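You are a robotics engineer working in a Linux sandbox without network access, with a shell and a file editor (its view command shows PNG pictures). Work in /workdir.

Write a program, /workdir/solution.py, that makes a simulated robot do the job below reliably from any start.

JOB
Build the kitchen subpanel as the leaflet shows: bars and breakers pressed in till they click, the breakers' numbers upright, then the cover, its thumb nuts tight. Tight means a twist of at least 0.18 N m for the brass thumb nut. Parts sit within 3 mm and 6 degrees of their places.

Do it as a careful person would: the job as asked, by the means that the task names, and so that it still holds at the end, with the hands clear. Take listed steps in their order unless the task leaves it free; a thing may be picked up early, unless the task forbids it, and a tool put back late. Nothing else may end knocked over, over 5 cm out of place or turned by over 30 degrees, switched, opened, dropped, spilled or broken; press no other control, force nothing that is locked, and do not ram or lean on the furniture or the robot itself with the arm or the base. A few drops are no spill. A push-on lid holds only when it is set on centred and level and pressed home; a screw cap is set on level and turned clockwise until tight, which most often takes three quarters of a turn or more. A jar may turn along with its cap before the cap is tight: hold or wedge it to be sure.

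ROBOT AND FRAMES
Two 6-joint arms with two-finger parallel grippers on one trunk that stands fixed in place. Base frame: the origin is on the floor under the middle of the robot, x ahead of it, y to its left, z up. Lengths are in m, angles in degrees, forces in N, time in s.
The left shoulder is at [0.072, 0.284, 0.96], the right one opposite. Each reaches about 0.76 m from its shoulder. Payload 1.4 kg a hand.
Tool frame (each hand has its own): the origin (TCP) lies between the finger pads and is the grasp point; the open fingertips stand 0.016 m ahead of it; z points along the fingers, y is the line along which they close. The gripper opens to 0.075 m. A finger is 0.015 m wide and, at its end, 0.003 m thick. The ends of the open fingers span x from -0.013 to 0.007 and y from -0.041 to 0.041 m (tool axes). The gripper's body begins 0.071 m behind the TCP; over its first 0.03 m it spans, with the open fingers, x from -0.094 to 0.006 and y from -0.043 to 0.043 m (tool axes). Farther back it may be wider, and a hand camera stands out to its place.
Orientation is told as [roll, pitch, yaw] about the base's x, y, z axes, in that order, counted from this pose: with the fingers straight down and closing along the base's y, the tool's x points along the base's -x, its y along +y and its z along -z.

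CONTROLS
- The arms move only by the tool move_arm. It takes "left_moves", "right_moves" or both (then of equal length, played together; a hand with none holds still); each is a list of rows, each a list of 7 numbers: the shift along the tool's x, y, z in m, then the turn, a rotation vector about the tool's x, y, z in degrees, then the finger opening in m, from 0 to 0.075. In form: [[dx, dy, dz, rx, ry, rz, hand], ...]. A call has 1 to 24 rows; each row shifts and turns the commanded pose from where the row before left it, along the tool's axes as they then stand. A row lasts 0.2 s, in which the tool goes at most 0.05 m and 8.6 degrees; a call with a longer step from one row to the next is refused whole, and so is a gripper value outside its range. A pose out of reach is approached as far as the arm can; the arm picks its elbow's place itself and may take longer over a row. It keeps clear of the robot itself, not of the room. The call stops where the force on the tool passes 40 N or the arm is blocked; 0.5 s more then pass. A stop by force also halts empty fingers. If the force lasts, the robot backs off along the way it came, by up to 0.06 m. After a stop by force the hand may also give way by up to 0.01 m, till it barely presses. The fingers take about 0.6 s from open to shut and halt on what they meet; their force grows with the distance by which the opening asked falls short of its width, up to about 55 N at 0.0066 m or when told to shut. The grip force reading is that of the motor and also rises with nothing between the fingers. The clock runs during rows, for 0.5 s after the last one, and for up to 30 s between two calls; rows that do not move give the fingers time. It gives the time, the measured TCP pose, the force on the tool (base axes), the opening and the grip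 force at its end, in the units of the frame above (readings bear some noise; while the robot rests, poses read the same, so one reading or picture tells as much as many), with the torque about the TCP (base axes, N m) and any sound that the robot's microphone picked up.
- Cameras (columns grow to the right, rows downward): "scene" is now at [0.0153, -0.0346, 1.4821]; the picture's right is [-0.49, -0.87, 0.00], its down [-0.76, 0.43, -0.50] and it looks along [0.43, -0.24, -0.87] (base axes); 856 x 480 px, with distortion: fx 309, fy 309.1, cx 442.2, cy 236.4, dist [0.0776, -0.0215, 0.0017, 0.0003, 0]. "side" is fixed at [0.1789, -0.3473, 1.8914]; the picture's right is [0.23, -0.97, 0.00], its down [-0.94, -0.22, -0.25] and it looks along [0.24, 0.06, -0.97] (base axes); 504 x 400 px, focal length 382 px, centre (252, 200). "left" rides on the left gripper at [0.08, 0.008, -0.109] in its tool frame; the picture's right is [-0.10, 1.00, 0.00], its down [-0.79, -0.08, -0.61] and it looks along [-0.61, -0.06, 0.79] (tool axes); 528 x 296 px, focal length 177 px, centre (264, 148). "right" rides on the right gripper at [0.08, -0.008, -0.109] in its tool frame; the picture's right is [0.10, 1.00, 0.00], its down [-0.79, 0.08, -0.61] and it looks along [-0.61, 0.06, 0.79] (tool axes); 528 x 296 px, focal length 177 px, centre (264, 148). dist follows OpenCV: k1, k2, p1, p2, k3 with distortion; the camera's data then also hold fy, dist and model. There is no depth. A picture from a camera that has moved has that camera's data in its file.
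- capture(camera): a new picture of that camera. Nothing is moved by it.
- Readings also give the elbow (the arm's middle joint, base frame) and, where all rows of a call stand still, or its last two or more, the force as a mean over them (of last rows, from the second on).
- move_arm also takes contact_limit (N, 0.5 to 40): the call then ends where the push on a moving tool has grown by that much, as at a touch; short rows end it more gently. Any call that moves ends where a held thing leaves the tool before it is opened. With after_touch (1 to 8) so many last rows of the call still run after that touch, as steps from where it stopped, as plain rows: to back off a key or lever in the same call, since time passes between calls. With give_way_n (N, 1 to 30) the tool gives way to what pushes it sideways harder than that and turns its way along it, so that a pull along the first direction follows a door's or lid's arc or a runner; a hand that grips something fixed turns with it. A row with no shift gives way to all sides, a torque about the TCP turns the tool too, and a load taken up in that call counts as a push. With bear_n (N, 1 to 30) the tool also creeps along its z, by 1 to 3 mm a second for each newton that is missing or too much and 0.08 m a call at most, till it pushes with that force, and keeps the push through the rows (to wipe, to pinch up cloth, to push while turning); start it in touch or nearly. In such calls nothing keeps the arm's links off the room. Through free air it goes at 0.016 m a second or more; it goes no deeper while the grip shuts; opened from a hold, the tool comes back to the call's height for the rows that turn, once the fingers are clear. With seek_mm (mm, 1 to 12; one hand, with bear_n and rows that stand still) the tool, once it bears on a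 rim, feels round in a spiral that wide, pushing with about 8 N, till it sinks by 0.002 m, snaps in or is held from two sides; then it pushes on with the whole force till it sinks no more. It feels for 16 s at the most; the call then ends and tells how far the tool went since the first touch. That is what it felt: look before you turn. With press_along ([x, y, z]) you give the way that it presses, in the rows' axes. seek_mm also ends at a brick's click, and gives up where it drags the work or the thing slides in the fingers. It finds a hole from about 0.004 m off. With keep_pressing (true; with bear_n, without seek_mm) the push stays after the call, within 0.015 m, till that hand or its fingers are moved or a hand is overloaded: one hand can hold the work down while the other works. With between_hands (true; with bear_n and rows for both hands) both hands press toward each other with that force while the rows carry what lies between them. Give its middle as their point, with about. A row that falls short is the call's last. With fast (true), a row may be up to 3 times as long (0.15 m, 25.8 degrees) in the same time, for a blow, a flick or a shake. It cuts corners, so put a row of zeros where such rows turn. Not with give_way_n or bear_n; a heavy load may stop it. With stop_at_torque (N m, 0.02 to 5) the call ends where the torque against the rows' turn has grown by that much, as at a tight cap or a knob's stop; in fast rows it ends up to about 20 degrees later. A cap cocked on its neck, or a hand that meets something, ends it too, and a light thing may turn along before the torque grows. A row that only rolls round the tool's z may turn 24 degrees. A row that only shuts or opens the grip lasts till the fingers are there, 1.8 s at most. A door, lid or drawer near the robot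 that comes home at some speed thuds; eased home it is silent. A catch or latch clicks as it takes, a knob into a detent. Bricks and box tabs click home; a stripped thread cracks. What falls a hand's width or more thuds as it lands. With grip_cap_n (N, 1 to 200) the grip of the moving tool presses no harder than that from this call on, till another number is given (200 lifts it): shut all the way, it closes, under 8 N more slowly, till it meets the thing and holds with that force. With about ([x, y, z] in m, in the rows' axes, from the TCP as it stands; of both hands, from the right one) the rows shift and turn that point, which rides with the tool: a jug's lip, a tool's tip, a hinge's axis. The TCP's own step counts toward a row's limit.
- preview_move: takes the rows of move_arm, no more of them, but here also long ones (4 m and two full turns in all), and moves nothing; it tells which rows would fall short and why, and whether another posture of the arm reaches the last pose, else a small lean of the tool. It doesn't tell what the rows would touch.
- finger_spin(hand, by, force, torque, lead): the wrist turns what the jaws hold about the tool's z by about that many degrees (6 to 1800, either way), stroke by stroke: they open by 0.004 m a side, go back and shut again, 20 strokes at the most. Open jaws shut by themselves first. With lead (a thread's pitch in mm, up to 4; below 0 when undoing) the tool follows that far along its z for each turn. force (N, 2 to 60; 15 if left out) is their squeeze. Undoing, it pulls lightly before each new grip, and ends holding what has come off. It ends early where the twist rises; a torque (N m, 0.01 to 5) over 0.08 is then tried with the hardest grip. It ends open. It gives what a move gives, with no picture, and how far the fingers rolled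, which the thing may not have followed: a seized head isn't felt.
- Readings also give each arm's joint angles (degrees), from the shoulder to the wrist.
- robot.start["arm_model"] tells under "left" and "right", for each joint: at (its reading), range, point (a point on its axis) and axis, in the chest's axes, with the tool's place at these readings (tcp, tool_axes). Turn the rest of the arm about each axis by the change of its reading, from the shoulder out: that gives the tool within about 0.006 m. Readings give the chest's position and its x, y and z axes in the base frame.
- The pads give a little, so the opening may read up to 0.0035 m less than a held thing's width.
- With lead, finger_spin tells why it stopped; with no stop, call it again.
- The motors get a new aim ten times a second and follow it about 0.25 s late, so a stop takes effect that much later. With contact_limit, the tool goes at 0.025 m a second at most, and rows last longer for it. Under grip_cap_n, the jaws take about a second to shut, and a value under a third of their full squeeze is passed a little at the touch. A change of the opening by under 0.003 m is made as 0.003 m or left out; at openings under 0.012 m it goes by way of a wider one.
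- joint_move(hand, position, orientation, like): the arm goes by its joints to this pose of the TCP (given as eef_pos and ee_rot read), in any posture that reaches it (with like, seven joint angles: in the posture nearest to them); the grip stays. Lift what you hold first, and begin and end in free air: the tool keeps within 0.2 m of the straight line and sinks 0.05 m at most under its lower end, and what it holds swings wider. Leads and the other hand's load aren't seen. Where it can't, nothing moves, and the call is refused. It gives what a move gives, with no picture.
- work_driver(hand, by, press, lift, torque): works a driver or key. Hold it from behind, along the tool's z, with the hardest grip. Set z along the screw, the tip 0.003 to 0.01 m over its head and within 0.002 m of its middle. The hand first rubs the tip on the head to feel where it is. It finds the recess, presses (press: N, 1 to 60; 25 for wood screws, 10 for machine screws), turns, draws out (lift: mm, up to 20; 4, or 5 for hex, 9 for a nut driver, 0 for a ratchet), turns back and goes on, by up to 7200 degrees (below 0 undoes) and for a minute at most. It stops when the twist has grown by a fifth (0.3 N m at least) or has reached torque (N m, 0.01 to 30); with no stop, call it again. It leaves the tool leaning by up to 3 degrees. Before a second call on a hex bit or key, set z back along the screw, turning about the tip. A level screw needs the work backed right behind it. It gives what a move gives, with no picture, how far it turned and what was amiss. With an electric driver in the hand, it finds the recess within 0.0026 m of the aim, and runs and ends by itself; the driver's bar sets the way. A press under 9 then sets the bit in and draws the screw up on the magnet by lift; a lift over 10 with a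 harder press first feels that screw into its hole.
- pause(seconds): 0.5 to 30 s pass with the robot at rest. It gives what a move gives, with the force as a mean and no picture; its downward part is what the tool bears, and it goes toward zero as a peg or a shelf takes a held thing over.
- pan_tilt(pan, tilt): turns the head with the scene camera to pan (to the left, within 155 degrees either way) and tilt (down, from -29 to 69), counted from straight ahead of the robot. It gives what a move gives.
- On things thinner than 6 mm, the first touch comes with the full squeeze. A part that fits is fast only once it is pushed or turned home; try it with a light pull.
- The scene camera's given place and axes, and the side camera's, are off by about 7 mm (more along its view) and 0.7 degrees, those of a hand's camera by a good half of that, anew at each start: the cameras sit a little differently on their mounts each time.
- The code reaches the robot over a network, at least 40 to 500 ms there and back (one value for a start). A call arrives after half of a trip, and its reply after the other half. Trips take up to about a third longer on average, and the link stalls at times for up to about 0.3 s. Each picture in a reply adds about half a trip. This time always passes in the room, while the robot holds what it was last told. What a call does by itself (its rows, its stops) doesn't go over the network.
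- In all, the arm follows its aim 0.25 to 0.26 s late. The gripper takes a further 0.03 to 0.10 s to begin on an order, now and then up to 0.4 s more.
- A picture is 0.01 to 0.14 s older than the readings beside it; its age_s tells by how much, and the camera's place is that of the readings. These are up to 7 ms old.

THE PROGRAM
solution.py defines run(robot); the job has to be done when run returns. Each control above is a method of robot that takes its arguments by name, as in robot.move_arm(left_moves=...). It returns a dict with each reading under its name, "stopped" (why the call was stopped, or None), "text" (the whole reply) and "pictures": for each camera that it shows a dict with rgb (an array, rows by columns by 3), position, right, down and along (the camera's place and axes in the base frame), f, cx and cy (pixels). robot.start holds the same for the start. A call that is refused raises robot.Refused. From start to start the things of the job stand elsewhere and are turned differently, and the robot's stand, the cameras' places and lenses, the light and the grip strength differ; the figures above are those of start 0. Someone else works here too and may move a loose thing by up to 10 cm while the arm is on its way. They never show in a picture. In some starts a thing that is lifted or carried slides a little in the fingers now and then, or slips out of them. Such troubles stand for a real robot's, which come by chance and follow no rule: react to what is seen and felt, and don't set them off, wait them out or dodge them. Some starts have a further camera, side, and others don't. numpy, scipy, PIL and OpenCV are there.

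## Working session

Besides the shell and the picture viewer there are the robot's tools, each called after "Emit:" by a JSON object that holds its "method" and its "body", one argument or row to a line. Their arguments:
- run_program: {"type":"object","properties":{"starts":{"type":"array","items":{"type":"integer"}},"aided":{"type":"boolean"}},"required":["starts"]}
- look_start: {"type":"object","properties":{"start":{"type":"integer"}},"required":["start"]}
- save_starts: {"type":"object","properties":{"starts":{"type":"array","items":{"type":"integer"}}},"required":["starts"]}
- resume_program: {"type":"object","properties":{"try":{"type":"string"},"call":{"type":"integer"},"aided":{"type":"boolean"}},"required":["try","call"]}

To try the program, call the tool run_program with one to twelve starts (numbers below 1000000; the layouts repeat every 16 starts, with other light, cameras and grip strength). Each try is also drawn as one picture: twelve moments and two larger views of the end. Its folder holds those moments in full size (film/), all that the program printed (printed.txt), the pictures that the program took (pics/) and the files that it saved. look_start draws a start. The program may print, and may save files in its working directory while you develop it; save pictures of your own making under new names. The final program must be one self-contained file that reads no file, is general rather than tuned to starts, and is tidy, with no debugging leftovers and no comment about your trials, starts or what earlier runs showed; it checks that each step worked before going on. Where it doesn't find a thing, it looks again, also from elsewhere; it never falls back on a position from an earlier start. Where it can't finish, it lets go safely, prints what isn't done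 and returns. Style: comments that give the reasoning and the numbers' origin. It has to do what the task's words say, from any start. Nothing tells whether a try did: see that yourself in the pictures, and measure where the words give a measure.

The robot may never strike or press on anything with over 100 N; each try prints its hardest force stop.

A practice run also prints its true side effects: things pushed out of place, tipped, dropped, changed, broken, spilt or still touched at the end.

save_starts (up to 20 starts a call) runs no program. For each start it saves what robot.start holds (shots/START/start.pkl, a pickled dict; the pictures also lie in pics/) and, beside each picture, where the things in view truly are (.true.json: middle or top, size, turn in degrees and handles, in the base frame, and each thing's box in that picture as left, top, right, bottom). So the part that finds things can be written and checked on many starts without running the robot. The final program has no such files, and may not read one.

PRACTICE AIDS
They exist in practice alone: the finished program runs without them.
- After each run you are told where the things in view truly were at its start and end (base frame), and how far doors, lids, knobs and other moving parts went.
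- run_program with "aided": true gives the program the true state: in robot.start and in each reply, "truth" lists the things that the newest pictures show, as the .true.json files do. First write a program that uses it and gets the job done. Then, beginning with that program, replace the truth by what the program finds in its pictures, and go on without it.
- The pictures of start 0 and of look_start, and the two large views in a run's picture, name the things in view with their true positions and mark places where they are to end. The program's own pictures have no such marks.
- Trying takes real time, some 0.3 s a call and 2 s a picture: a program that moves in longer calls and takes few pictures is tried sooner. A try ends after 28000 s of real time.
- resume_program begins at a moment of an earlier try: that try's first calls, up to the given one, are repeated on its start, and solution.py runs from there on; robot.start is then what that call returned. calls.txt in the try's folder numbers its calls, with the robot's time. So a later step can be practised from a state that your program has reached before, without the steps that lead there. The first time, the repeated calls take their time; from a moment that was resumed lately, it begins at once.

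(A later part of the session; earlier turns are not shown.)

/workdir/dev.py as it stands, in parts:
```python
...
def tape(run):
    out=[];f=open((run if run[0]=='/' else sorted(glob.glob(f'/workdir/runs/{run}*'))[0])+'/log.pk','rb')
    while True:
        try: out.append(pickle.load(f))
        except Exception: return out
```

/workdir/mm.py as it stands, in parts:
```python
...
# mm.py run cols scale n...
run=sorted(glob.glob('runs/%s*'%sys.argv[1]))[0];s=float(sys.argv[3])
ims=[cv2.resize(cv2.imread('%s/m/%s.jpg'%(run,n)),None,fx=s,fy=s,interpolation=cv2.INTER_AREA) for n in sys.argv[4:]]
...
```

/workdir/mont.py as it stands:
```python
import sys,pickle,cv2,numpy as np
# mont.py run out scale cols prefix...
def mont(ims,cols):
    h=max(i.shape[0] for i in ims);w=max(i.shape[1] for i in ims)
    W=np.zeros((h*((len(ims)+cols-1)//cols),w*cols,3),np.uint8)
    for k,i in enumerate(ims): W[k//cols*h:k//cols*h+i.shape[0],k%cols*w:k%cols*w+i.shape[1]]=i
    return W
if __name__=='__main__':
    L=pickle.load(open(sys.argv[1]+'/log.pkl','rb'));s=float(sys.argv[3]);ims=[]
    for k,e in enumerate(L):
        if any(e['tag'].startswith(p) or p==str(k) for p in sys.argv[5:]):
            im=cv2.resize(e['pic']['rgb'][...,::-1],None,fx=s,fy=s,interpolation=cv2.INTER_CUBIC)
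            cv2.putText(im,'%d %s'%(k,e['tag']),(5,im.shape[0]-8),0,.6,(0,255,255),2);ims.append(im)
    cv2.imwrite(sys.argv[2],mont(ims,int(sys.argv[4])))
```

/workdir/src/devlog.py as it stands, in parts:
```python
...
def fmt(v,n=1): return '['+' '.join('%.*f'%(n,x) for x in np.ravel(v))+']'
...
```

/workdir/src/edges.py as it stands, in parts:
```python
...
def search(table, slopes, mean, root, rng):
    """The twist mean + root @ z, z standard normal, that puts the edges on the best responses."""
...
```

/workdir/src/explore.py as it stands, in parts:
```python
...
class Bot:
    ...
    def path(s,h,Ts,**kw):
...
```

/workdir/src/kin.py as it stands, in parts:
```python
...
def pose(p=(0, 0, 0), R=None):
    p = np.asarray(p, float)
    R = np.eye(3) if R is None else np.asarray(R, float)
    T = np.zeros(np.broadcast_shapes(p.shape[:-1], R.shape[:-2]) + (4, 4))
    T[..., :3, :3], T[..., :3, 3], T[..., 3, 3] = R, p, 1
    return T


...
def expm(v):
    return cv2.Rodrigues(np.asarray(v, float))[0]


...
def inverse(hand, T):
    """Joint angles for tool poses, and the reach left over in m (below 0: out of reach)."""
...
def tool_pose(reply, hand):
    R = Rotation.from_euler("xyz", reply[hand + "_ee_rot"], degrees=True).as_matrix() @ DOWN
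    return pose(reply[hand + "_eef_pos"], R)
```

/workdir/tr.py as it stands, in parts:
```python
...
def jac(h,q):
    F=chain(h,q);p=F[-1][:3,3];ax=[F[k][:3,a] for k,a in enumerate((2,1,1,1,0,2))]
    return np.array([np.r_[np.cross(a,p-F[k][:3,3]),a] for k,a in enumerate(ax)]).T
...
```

Emit:
{"method": "run_program", "body": {
  "starts": [2,5,12]
}}

```text
start 2: the program ran to its end; ended at 4093 s after 2582 calls; force stops 7, the hardest at 46 N; side effects: none; picture: runs/023_start2/film.png
truly, at the start (base frame, m): grey subpanel cover middle [0.529, 0.315, 0.74], turned 11.0 degrees; red breaker middle [0.688, -0.309, 0.742], turned 147.0 degrees; blue breaker middle [0.639, -0.459, 0.742], turned -14.0 degrees; white breaker middle [0.475, -0.263, 0.742], turned -18.0 degrees; wide green breaker middle [0.509, -0.374, 0.755], turned -156.0 degrees; red breaker middle [0.403, -0.205, 0.742], turned -18.0 degrees; red breaker middle [0.664, -0.192, 0.742], turned 117.0 degrees; blue breaker middle [0.574, -0.239, 0.742], turned -176.0 degrees; white breaker middle [0.347, -0.299, 0.742], turned -69.0 degrees; blue breaker middle [0.394, -0.469, 0.742], turned 84.0 degrees; short neutral bar middle [0.423, 0.13, 0.742], turned -95.0 degrees; short neutral bar middle [0.4, 0.034, 0.742], turned -55.0 degrees; long brass ground bar middle [0.403, -0.091, 0.742], turned -93.0 degrees; brass thumb nut middle [0.36, 0.139, 0.738], turned 156.0 degrees; brass thumb nut middle [0.351, -0.052, 0.738], turned -157.0 degrees; brass thumb nut middle [0.331, 0.082, 0.738], turned 110.0 degrees
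truly, at the end (base frame, m): grey subpanel cover middle [0.529, 0.315, 0.74], turned 11.0 degrees; red breaker middle [0.688, -0.309, 0.742], turned 147.0 degrees; blue breaker middle [0.625, 0.089, 0.779], turned -16.0 degrees; white breaker middle [0.592, -0.075, 0.807], turned -92.0 degrees; wide green breaker middle [0.55, 0.025, 0.779], turned -90.0 degrees; red breaker middle [0.394, 0.065, 0.764], turned -132.0 degrees; red breaker middle [0.542, -0.038, 0.77], turned 90.0 degrees; blue breaker middle [0.574, -0.239, 0.742], turned -176.0 degrees; white breaker middle [0.564, -0.093, 0.791], turned -92.0 degrees; blue breaker middle [0.55, -0.122, 0.781], turned -90.0 degrees; short neutral bar middle [0.482, -0.058, 0.766], turned 90.0 degrees; short neutral bar middle [0.482, 0.058, 0.766], turned -90.0 degrees; long brass ground bar middle [0.615, 0.0, 0.765], turned -90.0 degrees; brass thumb nut middle [0.36, 0.139, 0.738], turned 156.0 degrees; brass thumb nut middle [0.341, -0.079, 0.743], turned 141.0 degrees; brass thumb nut middle [0.331, 0.082, 0.738], turned 110.0 degrees
ue breaker the arm stopped: stopped in row 4 (right hand): the arm was blocked (hand on something outside); the commanded pose is now the measured one
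1764 t2731 SETBACK blue breaker the arm stopped: stopped in row 3 (right hand): the arm was blocked (hand on something outside); the commanded pose is now the measured one
1842 t2847 SETBACK white breaker the arm stopped: stopped in row 3 (left hand): the arm was blocked; the commanded pose is now the measured one
1870 t2886 SETBACK white breaker the arm stopped: stopped in row 4 (left hand): the arm was blocked; the commanded pose is now the measured one
1898 t2925 SETBACK white breaker the arm stopped: stopped in row 4 (left hand): the arm was blocked; the commanded pose is now the measured one
1925 t2963 SETBACK white breaker the arm stopped: stopped in row 4 (left hand): the arm was blocked; the commanded pose is now the measured one
1949 t2998 SETBACK white breaker the arm stopped: stopped in row 4 (left hand): the arm was blocked; the commanded pose is now the measured one
1979 t3038 SETBACK white breaker the arm stopped: stopped in row 2 (left hand): the arm was blocked; the commanded pose is now the measured one
2006 t3076 SETBACK white breaker the arm stopped: stopped in row 4 (left hand): the arm was blocked; the commanded pose is now the measured one
2037 t3117 SETBACK white breaker the arm stopped: stopped in row 2 (left hand): the arm was blocked; the commanded pose is now the measured one
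2061 t3150 SETBACK white breaker the arm stopped: stopped in row 2 (left hand): the arm was blocked; the commanded pose is now the measured one
2086 t3184 SETBACK white breaker the arm stopped: stopped in row 2 (left hand): the arm was blocked; the commanded pose is now the measured one
2117 t3226 SETBACK white breaker the arm stopped: stopped in row 2 (left hand): the arm was blocked; the commanded pose is now the measured one
2129 t3242 white breaker FAILED
2172 t3308 SETBACK white breaker the arm stopped: stopped in row 4 (right hand): the arm was blocked (hand on something outside); the commanded pose is now the measured one
2216 t3369 SETBACK white breaker the arm stopped: stopped in row 1 (right hand): the arm was blocked; the commanded pose is now the measured one
2274 t3444 SETBACK white breaker the arm stopped: stopped in row 5 (right hand): the force on the tool passed its limit at 40 N (the readings are from after the stop); the commanded pose is now the measured one
2582 t4093 white breaker FAILED

start 5: the program ran to its end; ended at 4083 s after 3451 calls; force stops 4, the hardest at 40 N; side effects: none; picture: runs/023_start5/film.png
truly, at the start (base frame, m): grey subpanel cover middle [0.566, 0.296, 0.74], turned -13.0 degrees; red breaker middle [0.733, -0.074, 0.742], turned 0.0 degrees; blue breaker middle [0.517, -0.42, 0.742], turned -79.0 degrees; white breaker middle [0.72, -0.357, 0.742], turned -124.0 degrees; wide green breaker middle [0.378, -0.209, 0.755], turned 73.0 degrees; red breaker middle [0.432, -0.447, 0.764], turned 12.0 degrees; red breaker middle [0.375, -0.419, 0.742], turned -85.0 degrees; blue breaker middle [0.472, -0.312, 0.742], turned 81.0 degrees; white breaker middle [0.616, -0.304, 0.742], turned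 -127.0 degrees; blue breaker middle [0.717, -0.204, 0.742], turned 136.0 degrees; short neutral bar middle [0.385, 0.091, 0.742], turned -94.0 degrees; short neutral bar middle [0.423, 0.058, 0.737], turned 91.0 degrees; long brass ground bar middle [0.4, -0.068, 0.742], turned -81.0 degrees; brass thumb nut middle [0.347, 0.059, 0.738], turned -92.0 degrees; brass thumb nut middle [0.551, -0.214, 0.738], turned 80.0 degrees; brass thumb nut middle [0.351, -0.05, 0.738], turned -92.0 degrees
truly, at the end (base frame, m): grey subpanel cover middle [0.566, 0.296, 0.74], turned -13.0 degrees; red breaker middle [0.733, -0.074, 0.742], turned 0.0 degrees; blue breaker middle [0.55, -0.115, 0.78], turned -90.0 degrees; white breaker middle [0.72, -0.352, 0.742], turned -124.0 degrees; wide green breaker middle [0.388, -0.147, 0.764], turned -58.0 degrees; red breaker middle [0.37, -0.217, 0.764], turned -52.0 degrees; red breaker middle [0.55, -0.038, 0.779], turned -90.0 degrees; blue breaker middle [0.472, -0.312, 0.742], turned 81.0 degrees; white breaker middle [0.546, 0.014, 0.769], turned -90.0 degrees; blue breaker middle [0.717, -0.204, 0.742], turned 136.0 degrees; short neutral bar middle [0.482, 0.058, 0.766], turned -90.0 degrees; short neutral bar middle [0.482, -0.058, 0.766], turned 90.0 degrees; long brass ground bar middle [0.618, 0.0, 0.767], turned -90.0 degrees; brass thumb nut middle [0.347, 0.059, 0.738], turned -92.0 degrees; brass thumb nut middle [0.551, -0.214, 0.738], turned 80.0 degrees; brass thumb nut middle [0.351, -0.05, 0.738], turned -92.0 degrees
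e); the commanded pose is now the measured one
2619 t3108 SETBACK blue breaker the arm stopped: stopped in row 4 (right hand): the arm was blocked (hand on something outside); the commanded pose is now the measured one
2662 t3154 SETBACK blue breaker the arm stopped: stopped in row 4 (right hand): the arm was blocked (hand on something outside); the commanded pose is now the measured one
2696 t3192 SETBACK blue breaker the arm stopped: stopped in row 4 (right hand): the arm was blocked (hand on something outside); the commanded pose is now the measured one
2737 t3236 SETBACK blue breaker the arm stopped: stopped in row 4 (right hand): the arm was blocked (hand on something outside); the commanded pose is now the measured one
2788 t3289 SETBACK blue breaker the arm stopped: stopped in row 4 (right hand): the arm was blocked (hand on something outside); the commanded pose is now the measured one
2843 t3346 SETBACK blue breaker the arm stopped: stopped in row 4 (right hand): the arm was blocked (hand on something outside); the commanded pose is now the measured one
2844 t3348 blue breaker FAILED
2906 t3433 SETBACK white breaker the arm stopped: stopped in row 4 (left hand): the arm was blocked (hand on something outside); the commanded pose is now the measured one
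2955 t3495 SETBACK white breaker the arm stopped: stopped in row 4 (left hand): the arm was blocked (hand on something outside); the commanded pose is now the measured one
3033 t3584 SETBACK white breaker the arm stopped: stopped in row 4 (left hand): the arm was blocked (hand on something outside); the commanded pose is now the measured one
3110 t3671 SETBACK white breaker the arm stopped: stopped in row 4 (left hand): the arm was blocked (hand on something outside); the commanded pose is now the measured one
3163 t3737 white breaker FAILED
3231 t3862 SETBACK white breaker no clear way for the arm
3248 t3880 SETBACK white breaker no clear way for the arm
3266 t3898 SETBACK white breaker no clear way for the arm
3296 t3927 SETBACK white breaker no clear way for the arm
3314 t3945 SETBACK white breaker no clear way for the arm
3333 t3963 SETBACK white breaker no clear way for the arm
3352 t3983 SETBACK white breaker no clear way for the arm
3374 t4004 SETBACK white breaker no clear way for the arm
3408 t4037 SETBACK white breaker no clear way for the arm
3426 t4056 SETBACK white breaker no clear way for the arm
3443 t4074 SETBACK white breaker no clear way for the arm
3451 t4082 white breaker FAILED

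start 12: the program ran to its end; ended at 1878 s after 1561 calls; force stops 0; side effects: none; picture: runs/023_start12/film.png
truly, at the start (base frame, m): grey subpanel cover middle [0.493, 0.314, 0.74], turned 1.0 degrees; red breaker middle [0.501, -0.294, 0.742], turned -111.0 degrees; blue breaker middle [0.383, -0.263, 0.764], turned -91.0 degrees; white breaker middle [0.489, -0.21, 0.742], turned -164.0 degrees; wide green breaker middle [0.685, -0.214, 0.755], turned 123.0 degrees; red breaker middle [0.38, -0.22, 0.764], turned -92.0 degrees; red breaker middle [0.311, -0.377, 0.742], turned -176.0 degrees; blue breaker middle [0.486, -0.414, 0.742], turned 26.0 degrees; white breaker middle [0.632, -0.44, 0.742], turned -54.0 degrees; blue breaker middle [0.384, -0.339, 0.742], turned -24.0 degrees; short neutral bar middle [0.391, 0.161, 0.737], turned 167.0 degrees; short neutral bar middle [0.412, -0.004, 0.742], turned -108.0 degrees; long brass ground bar middle [0.345, -0.021, 0.737], turned 64.0 degrees; brass thumb nut middle [0.364, 0.065, 0.738], turned -123.0 degrees; brass thumb nut middle [0.335, -0.168, 0.738], turned 171.0 degrees; brass thumb nut middle [0.318, 0.141, 0.738], turned 97.0 degrees
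truly, at the end (base frame, m): grey subpanel cover middle [0.494, 0.316, 0.74], turned 1.0 degrees; red breaker middle [0.501, -0.294, 0.742], turned -111.0 degrees; blue breaker middle [0.383, -0.263, 0.764], turned -91.0 degrees; white breaker middle [0.489, -0.21, 0.742], turned -164.0 degrees; wide green breaker middle [0.55, 0.025, 0.78], turned -90.0 degrees; red breaker middle [0.55, 0.114, 0.779], turned -90.0 degrees; red breaker middle [0.539, -0.038, 0.785], turned -90.0 degrees; blue breaker middle [0.486, -0.414, 0.742], turned 26.0 degrees; white breaker middle [0.632, -0.44, 0.742], turned -54.0 degrees; blue breaker middle [0.384, -0.339, 0.742], turned -24.0 degrees; short neutral bar middle [0.482, -0.058, 0.766], turned 90.0 degrees; short neutral bar middle [0.482, 0.058, 0.766], turned -90.0 degrees; long brass ground bar middle [0.617, 0.023, 0.77], turned 90.0 degrees; brass thumb nut middle [0.364, 0.065, 0.738], turned -123.0 degrees; brass thumb nut middle [0.335, -0.168, 0.738], turned 171.0 degrees; brass thumb nut middle [0.318, 0.141, 0.738], turned 97.0 degrees
6 green breaker FAILED
868 t1055 SETBACK red breaker the arm stopped: stopped in row 5 (right hand): the arm was blocked (hand on something outside); the commanded pose is now the measured one
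927 t1124 SETBACK red breaker the arm stopped: stopped in row 4 (left hand): the arm was blocked (hand on something outside); the commanded pose is now the measured one
982 t1182 SETBACK red breaker the arm stopped: stopped in row 3 (left hand): the arm was blocked (hand on something outside); the commanded pose is now the measured one
1138 t1372 SETBACK red breaker the arm stopped: stopped in row 5 (right hand): the arm was blocked (hand on something outside); the commanded pose is now the measured one
1211 t1462 SETBACK red breaker the arm stopped: stopped in row 3 (right hand): the arm was blocked (hand on something outside); the commanded pose is now the measured one
1281 t1549 SETBACK red breaker the arm stopped: stopped in row 4 (right hand): the arm was blocked (hand on something outside); the commanded pose is now the measured one
1352 t1637 SETBACK red breaker the arm stopped: stopped in row 4 (right hand): the arm was blocked (hand on something outside); the commanded pose is now the measured one
1353 t1638 red breaker FAILED
1424 t1725 SETBACK red breaker the arm stopped: stopped in row 3 (right hand): the arm was blocked (hand on something outside); the commanded pose is now the measured one
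1461 t1768 SETBACK red breaker the arm stopped: stopped in row 4 (right hand): the arm was blocked (hand on something outside); the commanded pose is now the measured one
1499 t1812 SETBACK red breaker the arm stopped: stopped in row 4 (right hand): the arm was blocked (hand on something outside); the commanded pose is now the measured one
1551 t1867 SETBACK red breaker the arm stopped: stopped in row 4 (right hand): the arm was blocked (hand on something outside); the commanded pose is now the measured one
1560 t1878 SETBACK red breaker the fingers lost their hold
1561 t1878   File "/workdir/src/arm.py", line 137, in command
    self.send([[*D[:3, 3], *np.degrees(logm(D[:3, :3])), self.opening] for D in inv(T[:-1]) @ T[1:]])
    ~~~~~~~~~^^^^^^^^^^^^^^^^^^^^^^^^^^^^^^^^^^^^^^^^^^^^^^^^^^^^^^^^^^^^^^^^^^^^^^^^^^^^^^^^^^^^^^^^
  File "/workdir/src/arm.py", line 145, in send
    raise Setback("the arm stopped: " + self.reply["stopped"])
arm.Setback: the arm stopped: stopped in row 1 (right hand): the held thing left the tool; the commanded pose is now the measured one
```

```bash
cd /workdir && grep -v "saved\|examine\|close\|align" runs/023_start12/notes.txt | cut -c1-170 | sed 's/the arm stopped: stopped in row//; s/; the commanded pose.*//' | head -130
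```

```text
39 t93 missing []
39 t93 plan ground bar 7.5 S[348 -26]-rz60/30-E-rx70/25-U
49 t112 gripped [-1.6 -1.2 0.0 1.1 0.9 -0.6] w 23.2 of 23.0, open 43
58 t125 down [-0.4 0.5 3.7 -0.1 0.2 0.1] [-0.5 0.3 3.8 -0.2 0.3 0.2] [-0.7 0.6 4.5 -0.1 0.2 0.2]
60 t128 plan ground bar 4.9 E[386 -456]-rx70/25-U
71 t143 gripped [0.0 -0.3 1.4 -0.6 -0.2 -0.3] w 13.4 of 14.0, open 34
84 t158 down [2.3 5.1 6.1 0.9 -0.6 0.5] [2.2 6.4 1.8 1.2 -0.4 0.7] [2.4 7.7 3.3 1.6 -0.0 0.6]
94 t167 down [3.8 0.2 7.7 0.8 -0.7 -0.0] [4.8 1.1 1.6 1.2 -1.2 -0.1] [5.1 2.8 4.0 2.0 -1.8 -0.1]
100 t173 down [1.6 0.8 6.3 0.4 -0.2 -0.3] [3.8 1.9 3.0 0.5 -0.7 0.0] [4.2 3.4 4.6 0.9 -0.6 0.1]
116 t187 down [0.4 3.2 6.6 0.4 -0.5 0.3] [1.9 4.8 2.2 0.8 -0.8 0.4] [2.5 6.6 4.8 1.3 -0.9 0.6]
122 t196 seated [1.7 1.7 2.7 3.8 -3.6 0.1] 0.46 cost 1.3 lean 46
126 t200 press 2 [2.4 1.9 0.3] [-2.3 -1.9 5.8] None 31 mm
127 t202 press 5 [3.5 3.8 -0.3] [-0.8 -1.2 7.6] None 54 mm
128 t204 press 8 [4.3 7.5 -1.0] [-1.2 -1.1 10.0] None 78 mm
131 t208 SETBACK ground bar  6 (right hand): the arm was blocked (hand on something outside)
132 t209 ground bar FAILED
132 t209 plan neutral bar 1.6 U[419 -9]-lx0/4-U
144 t231 gripped [0.7 -2.5 1.4 -0.1 1.7 -0.1] w 13.2 of 14.0, open 34
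174 t258 down [-0.1 2.8 7.8 0.6 -0.2 -0.0] [-0.7 2.8 6.4 0.7 0.1 0.0] [-0.2 3.1 8.1 0.8 -0.1 -0.0]
202 t282 down [-0.3 1.8 6.6 0.5 -0.2 -0.0] [-0.9 2.4 4.0 0.4 -0.4 -0.0] [-0.0 2.4 6.2 0.7 -0.9 -0.1]
214 t293 down [0.8 0.1 5.6 0.1 -0.3 -0.3] [-0.9 0.7 2.8 0.2 0.1 -0.2] [0.1 1.2 5.0 0.3 -0.3 -0.2]
219 t298 seated [0.1 0.3 0.9 1.4 -0.2 -0.1] 0.82 cost 0.2 lean 7
226 t306 press 2 [1.3 -0.4 2.0] [-1.6 1.3 5.6] None 16 mm
227 t307 press 5 [1.2 -0.6 1.0] [2.7 -0.9 9.6] None 27 mm
228 t308 press 8 [0.8 -1.1 0.3] [-0.9 2.4 10.9] None 36 mm
229 t310 press 12 [0.1 -0.8 -0.8] [1.8 0.7 15.9] snap 48 mm
231 t312 plan neutral bar 4.7 S[396 156]-rz70/20-E-lx50/40-U
240 t330 plan neutral bar 4.0 S[397 163]-lz30/60-E-rx40/50-U
244 t340 replan [0.0 -2.3 29.1 -177.5 -0.0 0.0] inf
244 t340 plan neutral bar 4.1 S[394 157]-ly40/50-U-rx20/20-U
255 t356 gripped [1.5 5.1 -1.3 -1.1 -0.2 1.5] w 69.0 of 70.0, open 75
266 t369 down [0.4 -2.1 4.9 -0.2 -0.6 -0.0] [0.0 -2.4 4.6 -0.2 -0.5 -0.3] [0.5 -2.1 5.5 -0.2 -0.6 -0.3]
268 t371 plan neutral bar 1.5 U[367 -50]-rx20/20-U
277 t388 gripped [-0.2 -0.8 -0.2 0.0 -0.1 0.2] w 13.2 of 14.0, open 34
287 t398 down [-0.5 -0.2 0.7 0.1 -0.0 0.1] [-0.8 -0.3 0.6 0.1 -0.0 0.1] [-0.6 0.5 1.4 0.3 -0.0 0.0]
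292 t403 seated [-0.2 -0.4 1.0 -1.1 -0.3 -0.4] 0.88 cost 0.3 lean 12
296 t407 press 2 [0.1 1.3 1.3] [1.2 0.5 4.9] None 15 mm
297 t409 press 5 [0.3 1.6 0.6] [-3.2 -1.5 6.4] None 27 mm
298 t410 press 8 [0.1 1.8 0.3] [2.1 0.6 10.4] None 37 mm
299 t412 press 12 [-0.6 1.5 -1.2] [1.1 -0.3 13.7] snap 49 mm
301 t414 plan green breaker 5.2 S[684 -219]-rz40/40-S-rx40/50-U-ly30/30-U
308 t423 gripped [0.7 0.1 0.1 -0.2 0.5 -0.1] w 44.8 of 44.3, open 64
317 t434 down [-0.7 -0.3 -1.0 -0.3 0.4 -0.2] [-0.6 -1.2 -1.2 -0.7 0.5 0.1] [1.5 -0.9 -0.1 -0.6 0.3 -0.1]
319 t436 plan green breaker 3.4 S[366 -49]-rx40/50-U-ly30/30-U
329 t449 gripped [-7.0 -1.2 -6.8 0.3 -1.5 0.9] w 39.6 of 40.0, open 60
337 t460 down [-0.6 2.0 0.8 0.5 0.2 -0.2] [-1.9 1.6 -0.7 0.4 0.7 -0.3] [-1.8 1.5 1.2 0.1 0.8 -0.3]
339 t462 plan green breaker 1.6 U[365 -46]-ly30/30-U
354 t487 gripped [3.3 -1.9 1.9 0.5 -1.8 -0.8] w 49.6 of 50.0, open 70
381 t516 breaker down 0.0 [0.7 -0.7 2.1 -0.1 -0.3 0.2] [-8.9 5.7 -1.5]
386 t520 seated [1.4 -0.2 1.4 0.1 -1.0 -0.2] 0.60 cost 0.5 lean 29
390 t525 press 2 [1.8 0.6 0.8] [-1.8 -0.2 3.4] None 21 mm
391 t527 press 5 [3.5 1.0 -0.6] [-5.2 2.0 6.6] None 37 mm
392 t528 press 8 [3.5 1.3 -1.1] [-2.3 0.1 10.3] None 51 mm
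393 t529 press 12 [3.3 1.8 -2.4] [-3.6 -0.4 13.8] None 70 mm
394 t531 press 16 [3.2 1.9 -3.6] [-8.7 1.9 17.1] None 88 mm
395 t532 press 20 [3.0 2.4 -4.8] [-7.3 1.4 20.2] None 106 mm
396 t534 press 24 [3.0 2.8 -5.8] [-7.7 0.4 24.6] None 124 mm
397 t535 press 28 [0.6 4.0 -11.2] [-8.2 0.0 27.2] None 137 mm
400 t538 SETBACK green breaker  3 (left hand): the arm was blocked (hand on something outside)
401 t539 plan green breaker 1.6 U[553 19]-ly31/30-U
413 t552 gripped [2.6 0.4 1.8 -1.5 -0.7 0.9] w 49.6 of 50.0, open 70
424 t562 breaker down 0.0 [1.4 -0.5 0.7 0.0 0.1 -0.0] [-6.1 4.3 -0.5]
429 t568 seated [1.1 0.2 1.5 0.0 -1.0 0.2] 0.57 cost 0.5 lean 29
434 t573 press 2 [1.6 0.6 1.0] [-0.3 -0.3 3.2] None 21 mm
435 t574 press 5 [3.4 0.4 -0.2] [-1.9 0.6 7.1] None 37 mm
436 t576 press 8 [3.4 0.8 -1.1] [-0.2 -1.0 9.6] None 52 mm
437 t577 press 12 [3.3 1.4 -2.1] [-1.7 -0.3 14.1] None 70 mm
438 t579 press 16 [2.9 1.6 -3.1] [-5.9 0.7 16.3] None 88 mm
439 t580 press 20 [2.9 1.8 -4.2] [-5.8 0.4 20.3] None 106 mm
440 t581 press 24 [2.5 2.2 -5.4] [-4.7 -0.1 24.5] None 124 mm
441 t583 press 28 [1.0 3.4 -9.0] [-9.0 -0.2 26.8] None 139 mm
444 t586 SETBACK green breaker  4 (left hand): the arm was blocked (hand on something outside)
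445 t587 plan green breaker 1.6 U[553 20]-ly31/30-U
453 t597 gripped [0.7 1.0 -0.9 -0.3 0.1 0.1] w 49.2 of 50.0, open 70
468 t611 breaker down 0.0 [2.4 0.3 0.5 -0.2 0.0 0.1] [0.5 -0.7 0.8]
473 t616 seated [1.1 -0.0 1.4 0.2 -1.1 0.1] 0.63 cost 0.5 lean 29
476 t620 press 2 [2.8 1.2 1.0] [-0.0 -0.0 4.3] None 21 mm
477 t621 press 5 [2.9 2.0 0.1] [-0.9 0.1 8.0] None 37 mm
478 t623 press 8 [2.5 2.3 -0.9] [-5.5 1.3 9.2] None 51 mm
479 t624 press 12 [2.4 2.6 -1.7] [-3.5 0.4 13.3] None 69 mm
480 t625 press 16 [2.2 3.1 -2.9] [-6.0 0.8 16.8] None 87 mm
481 t627 press 20 [2.3 3.1 -4.0] [-4.2 -0.2 21.3] None 106 mm
482 t628 press 24 [2.0 3.5 -5.3] [-8.3 0.9 23.9] None 123 mm
483 t630 press 28 [0.5 4.7 -9.2] [-8.8 0.1 26.4] None 138 mm
486 t632 SETBACK green breaker  4 (left hand): the arm was blocked (hand on something outside)
487 t634 plan green breaker 1.6 U[553 19]-ly31/30-U
495 t643 gripped [0.7 0.2 1.2 0.2 -0.2 0.1] w 49.6 of 50.0, open 70
510 t657 breaker down 0.0 [4.8 0.2 7.1 -0.4 -0.8 0.1] [-9.2 6.5 -1.7]
515 t662 seated [1.2 0.2 1.4 0.2 -1.0 1.1] 0.63 cost 0.5 lean 29
520 t668 press 2 [1.5 1.5 1.2] [-5.5 2.7 2.4] None 21 mm
521 t669 press 5 [2.3 1.3 0.2] [-3.4 0.9 5.7] None 37 mm
522 t671 press 8 [3.0 1.3 -0.6] [-1.3 -0.4 9.9] None 51 mm
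523 t672 press 12 [2.9 1.8 -1.7] [-0.7 -2.0 13.9] None 70 mm
524 t674 press 16 [2.4 2.2 -3.1] [-4.4 0.0 16.8] None 88 mm
525 t675 press 20 [2.5 2.4 -3.9] [-3.8 -1.5 20.2] None 106 mm
526 t676 press 24 [2.5 2.7 -5.0] [-8.4 0.4 22.9] None 124 mm
527 t678 press 28 [0.9 3.7 -7.6] [-7.9 -0.2 26.5] None 140 mm
530 t681 SETBACK green breaker  4 (left hand): the arm was blocked (hand on something outside)
531 t682 plan green breaker 1.6 U[553 20]-ly31/30-U
542 t695 gripped [-2.4 -1.1 1.2 0.3 0.2 -0.2] w 49.2 of 50.0, open 70
567 t717 breaker down 0.0 [1.9 -0.5 4.6 -0.2 -0.4 0.1] [-6.2 4.1 -0.7]
572 t722 seated [1.6 -0.0 1.4 0.1 -1.2 0.6] 0.61 cost 0.5 lean 29
575 t726 press 2 [2.9 0.2 0.4] [0.4 -1.0 3.6] None 21 mm
576 t728 press 5 [4.1 0.3 -0.1] [-0.7 -0.3 5.8] None 38 mm
577 t729 press 8 [4.8 0.7 -1.0] [1.8 -2.1 9.1] None 52 mm
578 t731 press 12 [4.4 1.3 -2.3] [-5.6 1.0 11.5] None 71 mm
579 t732 press 16 [4.4 1.3 -3.5] [-5.2 0.7 15.4] None 89 mm
580 t733 press 20 [4.4 1.8 -4.6] [-4.4 -0.5 20.4] None 108 mm
581 t735 press 24 [4.2 2.1 -5.6] [-6.4 -0.4 23.6] None 126 mm
582 t736 press 28 [2.5 3.0 -8.4] [-6.7 -0.7 26.8] None 141 mm
585 t739 SETBACK green breaker  4 (left hand): the arm was blocked (hand on something outside)
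586 t740 plan green breaker 1.6 U[553 20]-ly31/30-U
596 t752 gripped [0.7 0.2 3.1 0.3 0.2 0.0] w 49.6 of 50.0, open 70
621 t774 breaker down 0.0 [2.9 0.1 0.9 0.1 -0.5 -0.1] [1.3 -1.3 1.9]
626 t780 seated [1.2 0.2 1.4 0.2 -1.1 -0.1] 0.60 cost 0.5 lean 29
631 t785 press 2 [2.1 0.3 1.1] [2.9 -2.1 4.8] None 21 mm
632 t787 press 5 [3.0 0.9 0.0] [-0.5 -0.6 7.2] None 37 mm
633 t788 press 8 [3.0 1.2 -1.2] [-1.5 -0.3 10.4] None 51 mm
634 t790 press 12 [2.7 1.7 -2.2] [-5.2 0.6 13.4] None 70 mm
635 t791 press 16 [2.8 1.7 -3.2] [-2.4 -1.8 17.8] None 88 mm
636 t792 press 20 [2.3 2.0 -4.2] [-6.4 0.4 20.8] None 106 mm
637 t794 press 24 [2.2 2.5 -5.4] [-9.0 0.7 23.9] None 124 mm
638 t795 press 28 [-0.0 4.1 -10.7] [-7.3 -1.1 27.9] None 137 mm
641 t798 SETBACK green breaker  3 (left hand): the arm was blocked (hand on something outside)
642 t799 plan green breaker 1.6 U[553 20]-ly31/30-U
653 t812 gripped [-0.4 0.0 1.2 0.5 0.3 -0.0] w 49.2 of 50.0, open 70
666 t824 breaker down 0.0 [1.8 0.0 0.7 0.2 -0.1 -0.2] [-1.2 1.7 -0.4]
671 t829 seated [1.1 0.1 1.4 0.2 -1.1 0.0] 0.59 cost 0.5 lean 29
674 t833 press 2 [0.9 0.6 1.1] [-4.8 2.0 2.2] None 21 mm
675 t834 press 5 [2.7 0.4 0.2] [1.4 -1.4 6.7] None 37 mm
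```

```bash
cd /workdir && cat > nn.py <<'E'
import sys,re,glob
# nn.py run a b [regex to drop]
run=sorted(glob.glob('runs/%s*'%sys.argv[1]))[0];a,b=int(sys.argv[2]),int(sys.argv[3]);drop=sys.argv[4] if len(sys.argv)>4 else 'saved|examine|close|align'
L=[l.rstrip() for l in open(run+'/notes.txt')]
for i,l in enumerate(L):
    w=l.split()
    if not w or not w[0].isdigit() or not a<=int(w[0])<=b or re.search(drop,l): continue
    if w[2]=='press' and i+1<len(L) and ' press ' in L[i+1]: continue
    l=re.sub(r'the arm stopped: stopped in row \d+|; the commanded pose.*| breaker|the arm was | on something outside','',l)
    print(re.sub(r' t\d+','',l,1)[:150])
E
python nn.py 023_start12 700 1200 'saved|examine|close|align|gripped| down \['; echo; python nn.py 023_start2 0 1100 'saved|examine|close|align|gripped| down \['
```

```text
708 down 0.0 [1.8 0.2 0.8 -0.1 -0.2 -0.1] [-7.9 5.4 -1.7]
713 seated [1.1 0.2 1.4 0.1 -1.1 0.6] 0.58 cost 0.5 lean 29
723 press 28 [3.7 4.1 -9.2] [-8.1 0.5 26.5] None 141 mm
726 SETBACK green  (left hand): blocked (hand)
727 plan green 1.6 U[553 20]-ly31/30-U
746 down 0.0 [2.0 -1.1 1.0 0.0 -0.3 -0.0] [-4.5 4.0 -0.8]
751 seated [1.1 0.0 1.4 0.1 -1.1 -0.4] 0.59 cost 0.5 lean 29
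763 press 28 [1.4 4.0 -9.3] [-8.2 0.6 26.9] None 139 mm
766 SETBACK green  (left hand): blocked (hand)
767 plan green 1.6 U[553 20]-ly31/30-U
792 down 0.0 [1.1 -0.2 3.4 -0.3 -0.3 0.4] [-2.4 2.4 -1.7]
797 seated [1.3 0.3 1.4 0.2 -1.1 0.9] 0.61 cost 0.5 lean 29
807 press 28 [2.0 3.4 -11.0] [-8.3 0.2 27.1] None 138 mm
810 SETBACK green  (left hand): blocked (hand)
811 green FAILED
811 plan red 2.0 U[380 -225]-ry60/60-U
849 down 0.0 [1.8 0.2 1.4 0.1 -0.3 0.0] [0.5 0.4 0.7]
854 seated [1.3 1.4 1.5 1.2 -0.5 0.1] 0.53 cost 1.2 lean 47
865 press 20 [-2.7 -24.5 -51.6] [0.8 3.9 13.2] None 101 mm
868 SETBACK red  (right hand): blocked (hand)
869 plan red 1.6 U[554 109]-ly21/20-U
908 down 0.0 [2.2 -0.2 4.7 0.2 -0.5 -0.2] [-9.2 4.8 -0.2]
913 seated [0.6 0.1 0.4 0.4 0.0 -0.4] 0.55 cost 0.3 lean 20
924 press 28 [3.3 2.1 -5.3] [-6.0 -0.9 27.2] None 114 mm
927 SETBACK red  (left hand): blocked (hand)
928 plan red 1.6 U[554 108]-ly30/30-U
962 down 0.0 [2.3 1.1 1.9 -0.2 -0.1 0.1] [-5.0 2.2 -0.7]
967 seated [0.7 -0.1 0.3 0.3 -0.4 -0.8] 0.58 cost 0.3 lean 21
979 press 32 [1.2 2.9 -12.1] [-5.1 -1.4 29.1] None 124 mm
982 SETBACK red  (left hand): blocked (hand)
983 plan red 1.6 U[554 108]-ly30/30-U
1005 down 0.0 [3.9 -0.3 4.8 -0.0 -0.4 -0.2] [-4.4 1.1 1.1]
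1010 seated [0.9 -0.4 0.2 0.0 -0.6 -0.6] 0.56 cost 0.3 lean 21
1021 press 32 [-1.9 3.3 -12.4] [-6.9 -1.1 28.6] snap 121 mm
1023 plan red 5.5 S[308 -378]-rz0/0-S-rx40/50-U-ry40/40-U
1041 plan red 3.8 S[361 -494]-rx40/50-U-ry40/40-U
1053 plan red 3.8 S[364 -494]-rx40/50-U-ry40/40-U
1056 replan [0.6 0.0 -17.1 -0.0 1.2 -0.0] 0.0
1056 plan red 3.8 S[379 -502]-rx50/40-U-ry40/40-U
1068 plan red 3.8 S[379 -502]-rx50/40-U-ry40/40-U
1086 plan red 2.0 U[362 -491]-ry40/40-U
1120 down 0.015 [-0.6 0.7 -1.4 0.0 0.0 -0.1] [-9.1 -5.4 0.0]
1125 seated [1.5 1.7 0.9 1.0 -1.1 -0.3] 0.66 cost 0.6 lean 32
1135 press 24 [2.3 -4.8 -4.5] [-8.9 -1.4 25.2] None 134 mm
1138 SETBACK red  (right hand): blocked (hand)
1139 plan red 4.1 U[553 -17]-rx41/40-U-ry40/40-U
1155 plan red 2.0 U[360 -490]-ry40/40-U
1189 down 0.013000000000000001 [-2.4 0.4 1.1 0.4 0.4 0.3] [-0.2 -2.1 1.9]
1194 seated [1.4 1.0 0.6 0.6 -0.7 -0.1] 0.71 cost 0.6 lean 33

38 missing []
38 plan ground bar 4.1 U[394 -83]-rx20/25-U
125 SETBACK ground bar  (right hand): the force on the tool passed its limit at 44 N (the readings are from after the stop)
135 plan ground bar 4.2 U[398 -83]-rx20/25-U
195 seated [-3.5 0.5 -1.8 0.5 -1.5 0.7] 0.48 cost 1.2 lean 42
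200 press 8 [3.7 4.1 -6.0] [-0.6 -1.4 6.5] None 70 mm
203 SETBACK ground bar  (right hand): blocked (hand)
204 ground bar FAILED
204 plan neutral bar 1.5 U[391 40]-lx10/10-U
230 seated [0.7 0.3 0.5 1.4 -1.8 0.6] 0.88 cost 0.2 lean 10
241 press 20 [-1.4 -0.8 -2.4] [-0.2 2.8 21.5] snap 73 mm
243 plan neutral bar 3.2 U[414 136]-lx30/30-U-rx10/10-U
261 plan neutral bar 1.5 U[379 37]-rx10/10-U
288 seated [-0.3 -0.7 0.2 -2.3 -0.0 -0.1] 0.91 cost 0.2 lean 9
299 press 16 [-1.5 1.5 -2.0] [-5.0 -4.4 17.2] snap 60 mm
301 plan green 3.8 S[498 -367]-rz40/50-E-ry30/60-U
322 plan green 1.7 E[442 -361]-ry30/60-U
346 down 0.0 [1.3 0.2 1.6 0.2 -0.2 -0.2] [-0.6 -0.3 -0.2]
351 seated [0.8 1.5 1.1 0.5 -0.2 0.3] 0.75 cost 0.7 lean 34
360 press 24 [1.2 -3.4 -7.8] [-7.4 -1.1 26.1] None 143 mm
363 SETBACK green  (right hand): blocked (hand)
364 plan green 1.6 U[541 32]-ly40/40-U
400 down 0.0 [1.6 0.1 3.2 -0.3 -0.3 0.1] [-4.4 3.7 -1.1]
405 seated [0.6 -0.2 1.0 -0.0 -0.3 -0.0] 0.72 cost 0.5 lean 29
417 press 28 [1.5 2.6 -9.4] [-6.6 -0.6 27.6] None 141 mm
420 SETBACK green  (left hand): blocked (hand)
421 plan green 1.6 U[541 31]-ly40/40-U
456 down 0.0 [2.2 0.1 4.5 -0.2 -0.7 0.2] [-3.9 3.1 0.3]
461 seated [0.8 -0.1 1.0 0.0 -0.3 -0.1] 0.72 cost 0.5 lean 29
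471 press 28 [-0.8 4.5 -8.4] [-7.0 -0.7 27.7] None 139 mm
474 SETBACK green  (left hand): blocked (hand)
475 plan green 1.6 U[541 31]-ly40/40-U
511 down 0.0 [1.2 -1.0 2.9 -0.4 -0.3 -0.2] [-1.1 0.5 -1.4]
516 seated [0.6 -0.4 0.8 0.0 -0.0 0.1] 0.73 cost 0.5 lean 29
525 press 24 [2.0 2.7 -4.3] [-8.7 0.5 24.7] None 126 mm
528 SETBACK green  (left hand): blocked (hand)
529 plan green 1.6 U[541 31]-ly40/40-U
567 down 0.0 [1.6 -0.7 5.0 -0.3 -0.5 0.1] [-5.8 3.9 -1.2]
572 seated [0.7 -0.0 1.1 0.1 -0.2 -0.2] 0.73 cost 0.5 lean 29
582 press 28 [0.4 2.7 -8.4] [-5.9 -1.2 27.7] None 141 mm
585 SETBACK green  (left hand): blocked (hand)
586 plan green 1.6 U[541 31]-ly40/40-U
622 down 0.0 [1.6 -0.8 2.8 -0.1 -0.4 -0.1] [-6.1 2.5 -0.9]
627 seated [0.6 -0.2 0.9 0.0 -0.2 0.2] 0.74 cost 0.5 lean 29
637 press 24 [2.9 2.0 -4.2] [-7.7 0.8 24.9] None 127 mm
640 SETBACK green  (left hand): blocked (hand)
641 plan green 1.6 U[541 31]-ly40/40-U
659 SETBACK green  (left hand): the held thing left the tool
721 green FAILED
721 plan red 3.6 S[393 -199]-rx40/50-U-ry60/60-U
724 replan [-0.5 0.0 -1.1 -0.1 -0.0 180.0] inf
724 plan red 3.6 S[394 -199]-lx50/40-U-ly30/30-U
751 plan red 1.6 U[381 33]-ly30/30-U
773 down 0.0 [0.0 -0.2 3.6 -0.2 -0.4 -0.1] [-4.7 2.4 0.1]
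778 seated [0.5 -0.6 -0.4 0.2 -0.1 -0.3] 0.75 cost 0.3 lean 21
787 press 24 [0.9 2.3 -3.3] [-4.0 -0.9 25.0] snap 101 mm
789 plan red 4.7 S[677 -301]-rz50/40-E-ly40/50-U
793 replan [-3.3 -0.0 3.0 -1.5 -0.0 -180.0] inf
793 plan red 5.3 S[656 -186]-rz40/40-S-rx50/40-U-ry40/40-U
812 plan red 3.4 S[509 -388]-rx50/40-U-ry40/40-U
822 plan red 3.4 S[494 -386]-rx50/40-U-ry40/40-U
882 plan red 3.4 S[517 -369]-rx40/50-U-ry40/40-U
885 replan [1.5 0.0 -2.3 -1.3 -0.0 180.0] inf
885 plan red 3.4 S[520 -369]-rx40/50-U-ry40/40-U
904 plan red 1.6 U[375 -181]-ry40/40-U
941 down 0.0 [-0.4 0.7 12.2 -0.2 -0.7 0.0] [-5.3 -4.0 3.0]
946 seated [0.4 1.3 0.7 0.6 0.1 0.4] 0.73 cost 0.5 lean 29
960 press 28 [-0.7 -4.1 -10.4] [-7.4 0.2 26.7] None 141 mm
963 SETBACK red  (right hand): blocked (hand)
964 plan red 1.6 U[541 -6]-ly40/40-U
978 plan red 1.6 U[542 -6]-ly40/40-U
998 SETBACK red  (left hand): the held thing left the tool
1060 red FAILED
1060 red FAILED
1060 plan blue 3.6 S[382 -465]-rx30/60-U-ly40/40-U
1085 plan blue 1.7 U[380 -179]-ly40/40-U/workdir/nn.py:10: DeprecationWarning: 'count' is passed as positional argument
  print(re.sub(r' t\d+','',l,1)[:150])
/workdir/nn.py:10: DeprecationWarning: 'count' is passed as positional argument
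  print(re.sub(r' t\d+','',l,1)[:150])
```

```bash
cd /workdir && sed -i "s/print(re.sub(r' t\\\\d+','',l,1)/print(re.sub(r' t\\\\d+','',l,count=1)/" nn.py && cat > t1.py <<'E'
import sys;sys.path[:0]=['/workdir/src','/workdir']
import dev,re
from devlog import *
from tr import jac
for run in ('023_start12','023_start2','023_start5'):
    T=[e for e in dev.tape(run) if e['call']=='move_arm'];k=0
    for i,e in enumerate(T):
        s=e['r']['stopped']
        if s and 'blocked' in s:
            h='left' if 'left_moves' in e['kw'] else 'right'
            # walk back over the press calls: rebuild command from the first one
            j=i-1
            while np.abs(np.array(T[j]['kw'].get(h+'_moves',[[1]*7]))[-1,:6]).max()<1e-9 and not T[j]['r']['stopped']: j-=1
            if i-j<3: continue
            C=tool_pose(T[j]['r'],h);row=int(re.search(r'row (\d+)',s)[1])
            for m in range(j+1,i+1):
                if m==i: C0=C
                for r in np.array(T[m]['kw'][h+'_moves'])[:row if m==i else 99]: C=C@pose(r[:3],expm(rad(r[3:6])))
            p=T[i-1]['r'];P=tool_pose(p,h);q=inverse(h,P)[0];k+=1
            if k%3==1: print(run[4:],e['n'],h[0],'row',row,'of',len(e['kw'][h+'_moves']),'ok',fmt(np.degrees(inverse(h,C0)[0]-q),0),'%.0f'%(np.linalg.norm((C0-P)[:3,3])*1e3),'stop',fmt(np.degrees(inverse(h,C)[0]-q),0),'%.0f'%(np.linalg.norm((C-P)[:3,3])*1e3),'tau',fmt(jac(h,q).T@np.r_[p[h+'_ft_force'],p[h+'_torque']],1),'q',fmt(np.degrees(q[1:4]),0))
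E
python t1.py
```

```text
start12 129 r row 6 of 6 ok [1 3 1 6 0 -0] 69 stop [1 5 2 8 1 -0] 100 tau [-0.7 -6.0 -3.4 -1.2 -0.2 0.0] q [63 -27 -83]
start12 484 l row 4 of 4 ok [2 10 3 4 3 -1] 126 stop [2 11 4 4 4 -1] 144 tau [-1.8 -13.5 -6.5 -0.3 -0.5 0.1] q [56 -28 -58]
start12 639 l row 3 of 4 ok [2 9 4 3 4 -1] 126 stop [2 10 5 3 4 -1] 143 tau [-2.2 -14.1 -7.0 -0.6 -0.7 0.2] q [56 -28 -58]
start12 764 l row 4 of 4 ok [2 9 4 3 3 -1] 127 stop [2 11 5 3 3 -1] 144 tau [-1.7 -13.6 -6.5 -0.4 -0.6 0.1] q [56 -29 -58]
start12 925 l row 4 of 4 ok [1 10 4 -2 3 -0] 115 stop [1 11 4 -2 3 -0] 129 tau [-1.4 -13.0 -6.3 0.2 -0.4 0.1] q [57 -33 -45]
start12 1209 r row 3 of 4 ok [-2 9 5 3 -3 0] 139 stop [-2 11 6 3 -3 0] 156 tau [2.1 -14.1 -7.1 -1.0 0.5 -0.1] q [57 -27 -60]
start12 1422 r row 3 of 4 ok [-2 9 5 2 -3 1] 126 stop [-2 10 6 2 -4 1] 142 tau [1.2 -14.4 -7.1 -0.4 0.5 -0.2] q [58 -31 -53]
start12 1549 r row 4 of 4 ok [-1 8 4 1 -3 1] 112 stop [-2 10 5 1 -4 1] 130 tau [1.8 -12.9 -6.5 -0.5 0.6 -0.2] q [57 -32 -53]
start2 201 r row 5 of 5 ok [0 3 1 7 1 -1] 60 stop [0 4 2 8 2 -1] 90 tau [-0.5 -3.3 -1.7 -0.5 -0.2 0.1] q [62 -27 -82]
start2 472 l row 3 of 4 ok [1 10 4 2 4 -1] 127 stop [2 11 5 2 4 -1] 144 tau [-1.8 -14.0 -7.0 -0.6 -0.6 0.2] q [58 -32 -53]
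start2 638 l row 4 of 4 ok [1 8 4 2 3 -1] 117 stop [1 10 5 2 3 -1] 135 tau [-1.7 -12.6 -6.1 -0.3 -0.6 0.2] q [58 -34 -53]
start2 1220 l row 4 of 4 ok [1 10 4 -1 3 -1] 123 stop [1 12 5 -2 3 -1] 138 tau [-1.2 -13.3 -5.8 0.7 -0.4 0.1] q [58 -33 -47]
start2 2170 r row 4 of 4 ok [-1 7 -2 4 -4 1] 66 stop [-1 9 -2 4 -5 1] 82 tau [4.8 -9.9 -6.5 -1.8 1.5 -0.5] q [54 -25 -55]
start5 90 l row 5 of 5 ok [-1 7 4 7 -1 0] 135 stop [-1 9 4 9 -2 0] 162 tau [0.7 -11.3 -5.6 -1.3 0.1 -0.0] q [62 -28 -80]
start5 351 l row 4 of 4 ok [2 9 4 2 4 -1] 123 stop [2 10 4 2 4 -1] 140 tau [-2.2 -13.1 -6.5 -0.5 -0.7 0.3] q [56 -30 -57]
start5 493 l row 4 of 4 ok [2 9 5 2 4 -2] 125 stop [2 10 5 2 5 -2] 143 tau [-2.1 -13.4 -6.1 0.0 -0.7 0.2] q [56 -31 -57]
start5 619 l row 4 of 4 ok [2 9 4 2 4 -1] 129 stop [2 11 5 2 4 -2] 146 tau [-1.9 -13.4 -6.6 -0.5 -0.6 0.2] q [56 -30 -57]
start5 788 l row 4 of 4 ok [1 9 4 -2 3 -1] 111 stop [1 11 5 -3 3 -1] 125 tau [-2.3 -13.6 -6.3 0.5 -0.8 0.2] q [55 -30 -48]
start5 922 l row 4 of 4 ok [1 9 4 -2 3 -0] 110 stop [1 11 4 -2 3 -0] 123 tau [-1.5 -13.5 -6.2 0.5 -0.6 0.2] q [56 -30 -49]
start5 1052 l row 4 of 4 ok [1 9 4 -2 4 -1] 108 stop [1 10 4 -3 4 -1] 121 tau [-1.8 -13.8 -6.8 0.0 -0.7 0.2] q [56 -30 -48]
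start5 1186 l row 4 of 4 ok [1 9 4 -2 3 -1] 107 stop [1 10 5 -3 3 -1] 120 tau [-2.1 -13.5 -6.4 0.3 -0.7 0.2] q [56 -30 -48]
start5 1530 l row 5 of 5 ok [1 9 3 6 5 -1] 133 stop [2 11 4 6 6 -1] 154 tau [-2.5 -13.3 -6.9 -1.3 -0.8 0.3] q [56 -27 -67]
start5 2014 r row 4 of 4 ok [-1 9 5 -0 -3 1] 116 stop [-1 10 6 -1 -4 1] 132 tau [1.9 -13.4 -6.2 0.2 0.6 -0.1] q [57 -31 -51]
start5 2252 r row 4 of 4 ok [-1 9 5 1 -3 1] 116 stop [-1 10 5 0 -3 2] 131 tau [1.8 -13.8 -6.8 -0.3 0.5 -0.1] q [57 -30 -52]
start5 2446 r row 4 of 4 ok [-1 9 4 -1 -2 1] 106 stop [-1 10 5 -1 -2 1] 120 tau [1.3 -13.0 -6.3 0.1 0.3 -0.1] q [55 -29 -48]
start5 2577 r row 4 of 4 ok [-1 9 4 -1 -2 1] 107 stop [-1 10 5 -1 -2 1] 122 tau [1.1 -12.8 -5.9 0.4 0.3 -0.1] q [55 -29 -48]
start5 2694 r row 4 of 4 ok [-1 9 4 -1 -2 1] 105 stop [-1 10 4 -1 -3 1] 119 tau [2.0 -12.6 -6.0 0.2 0.6 -0.2] q [55 -29 -48]
start5 2841 r row 4 of 4 ok [-1 11 3 -1 -3 1] 119 stop [-1 12 4 -1 -3 1] 133 tau [1.6 -13.6 -7.0 -0.3 0.6 -0.2] q [57 -32 -45]
start5 3031 l row 4 of 4 ok [1 8 5 -0 4 -1] 113 stop [1 10 5 -0 4 -1] 129 tau [-1.8 -13.2 -6.3 -0.0 -0.6 0.2] q [56 -30 -53]
```

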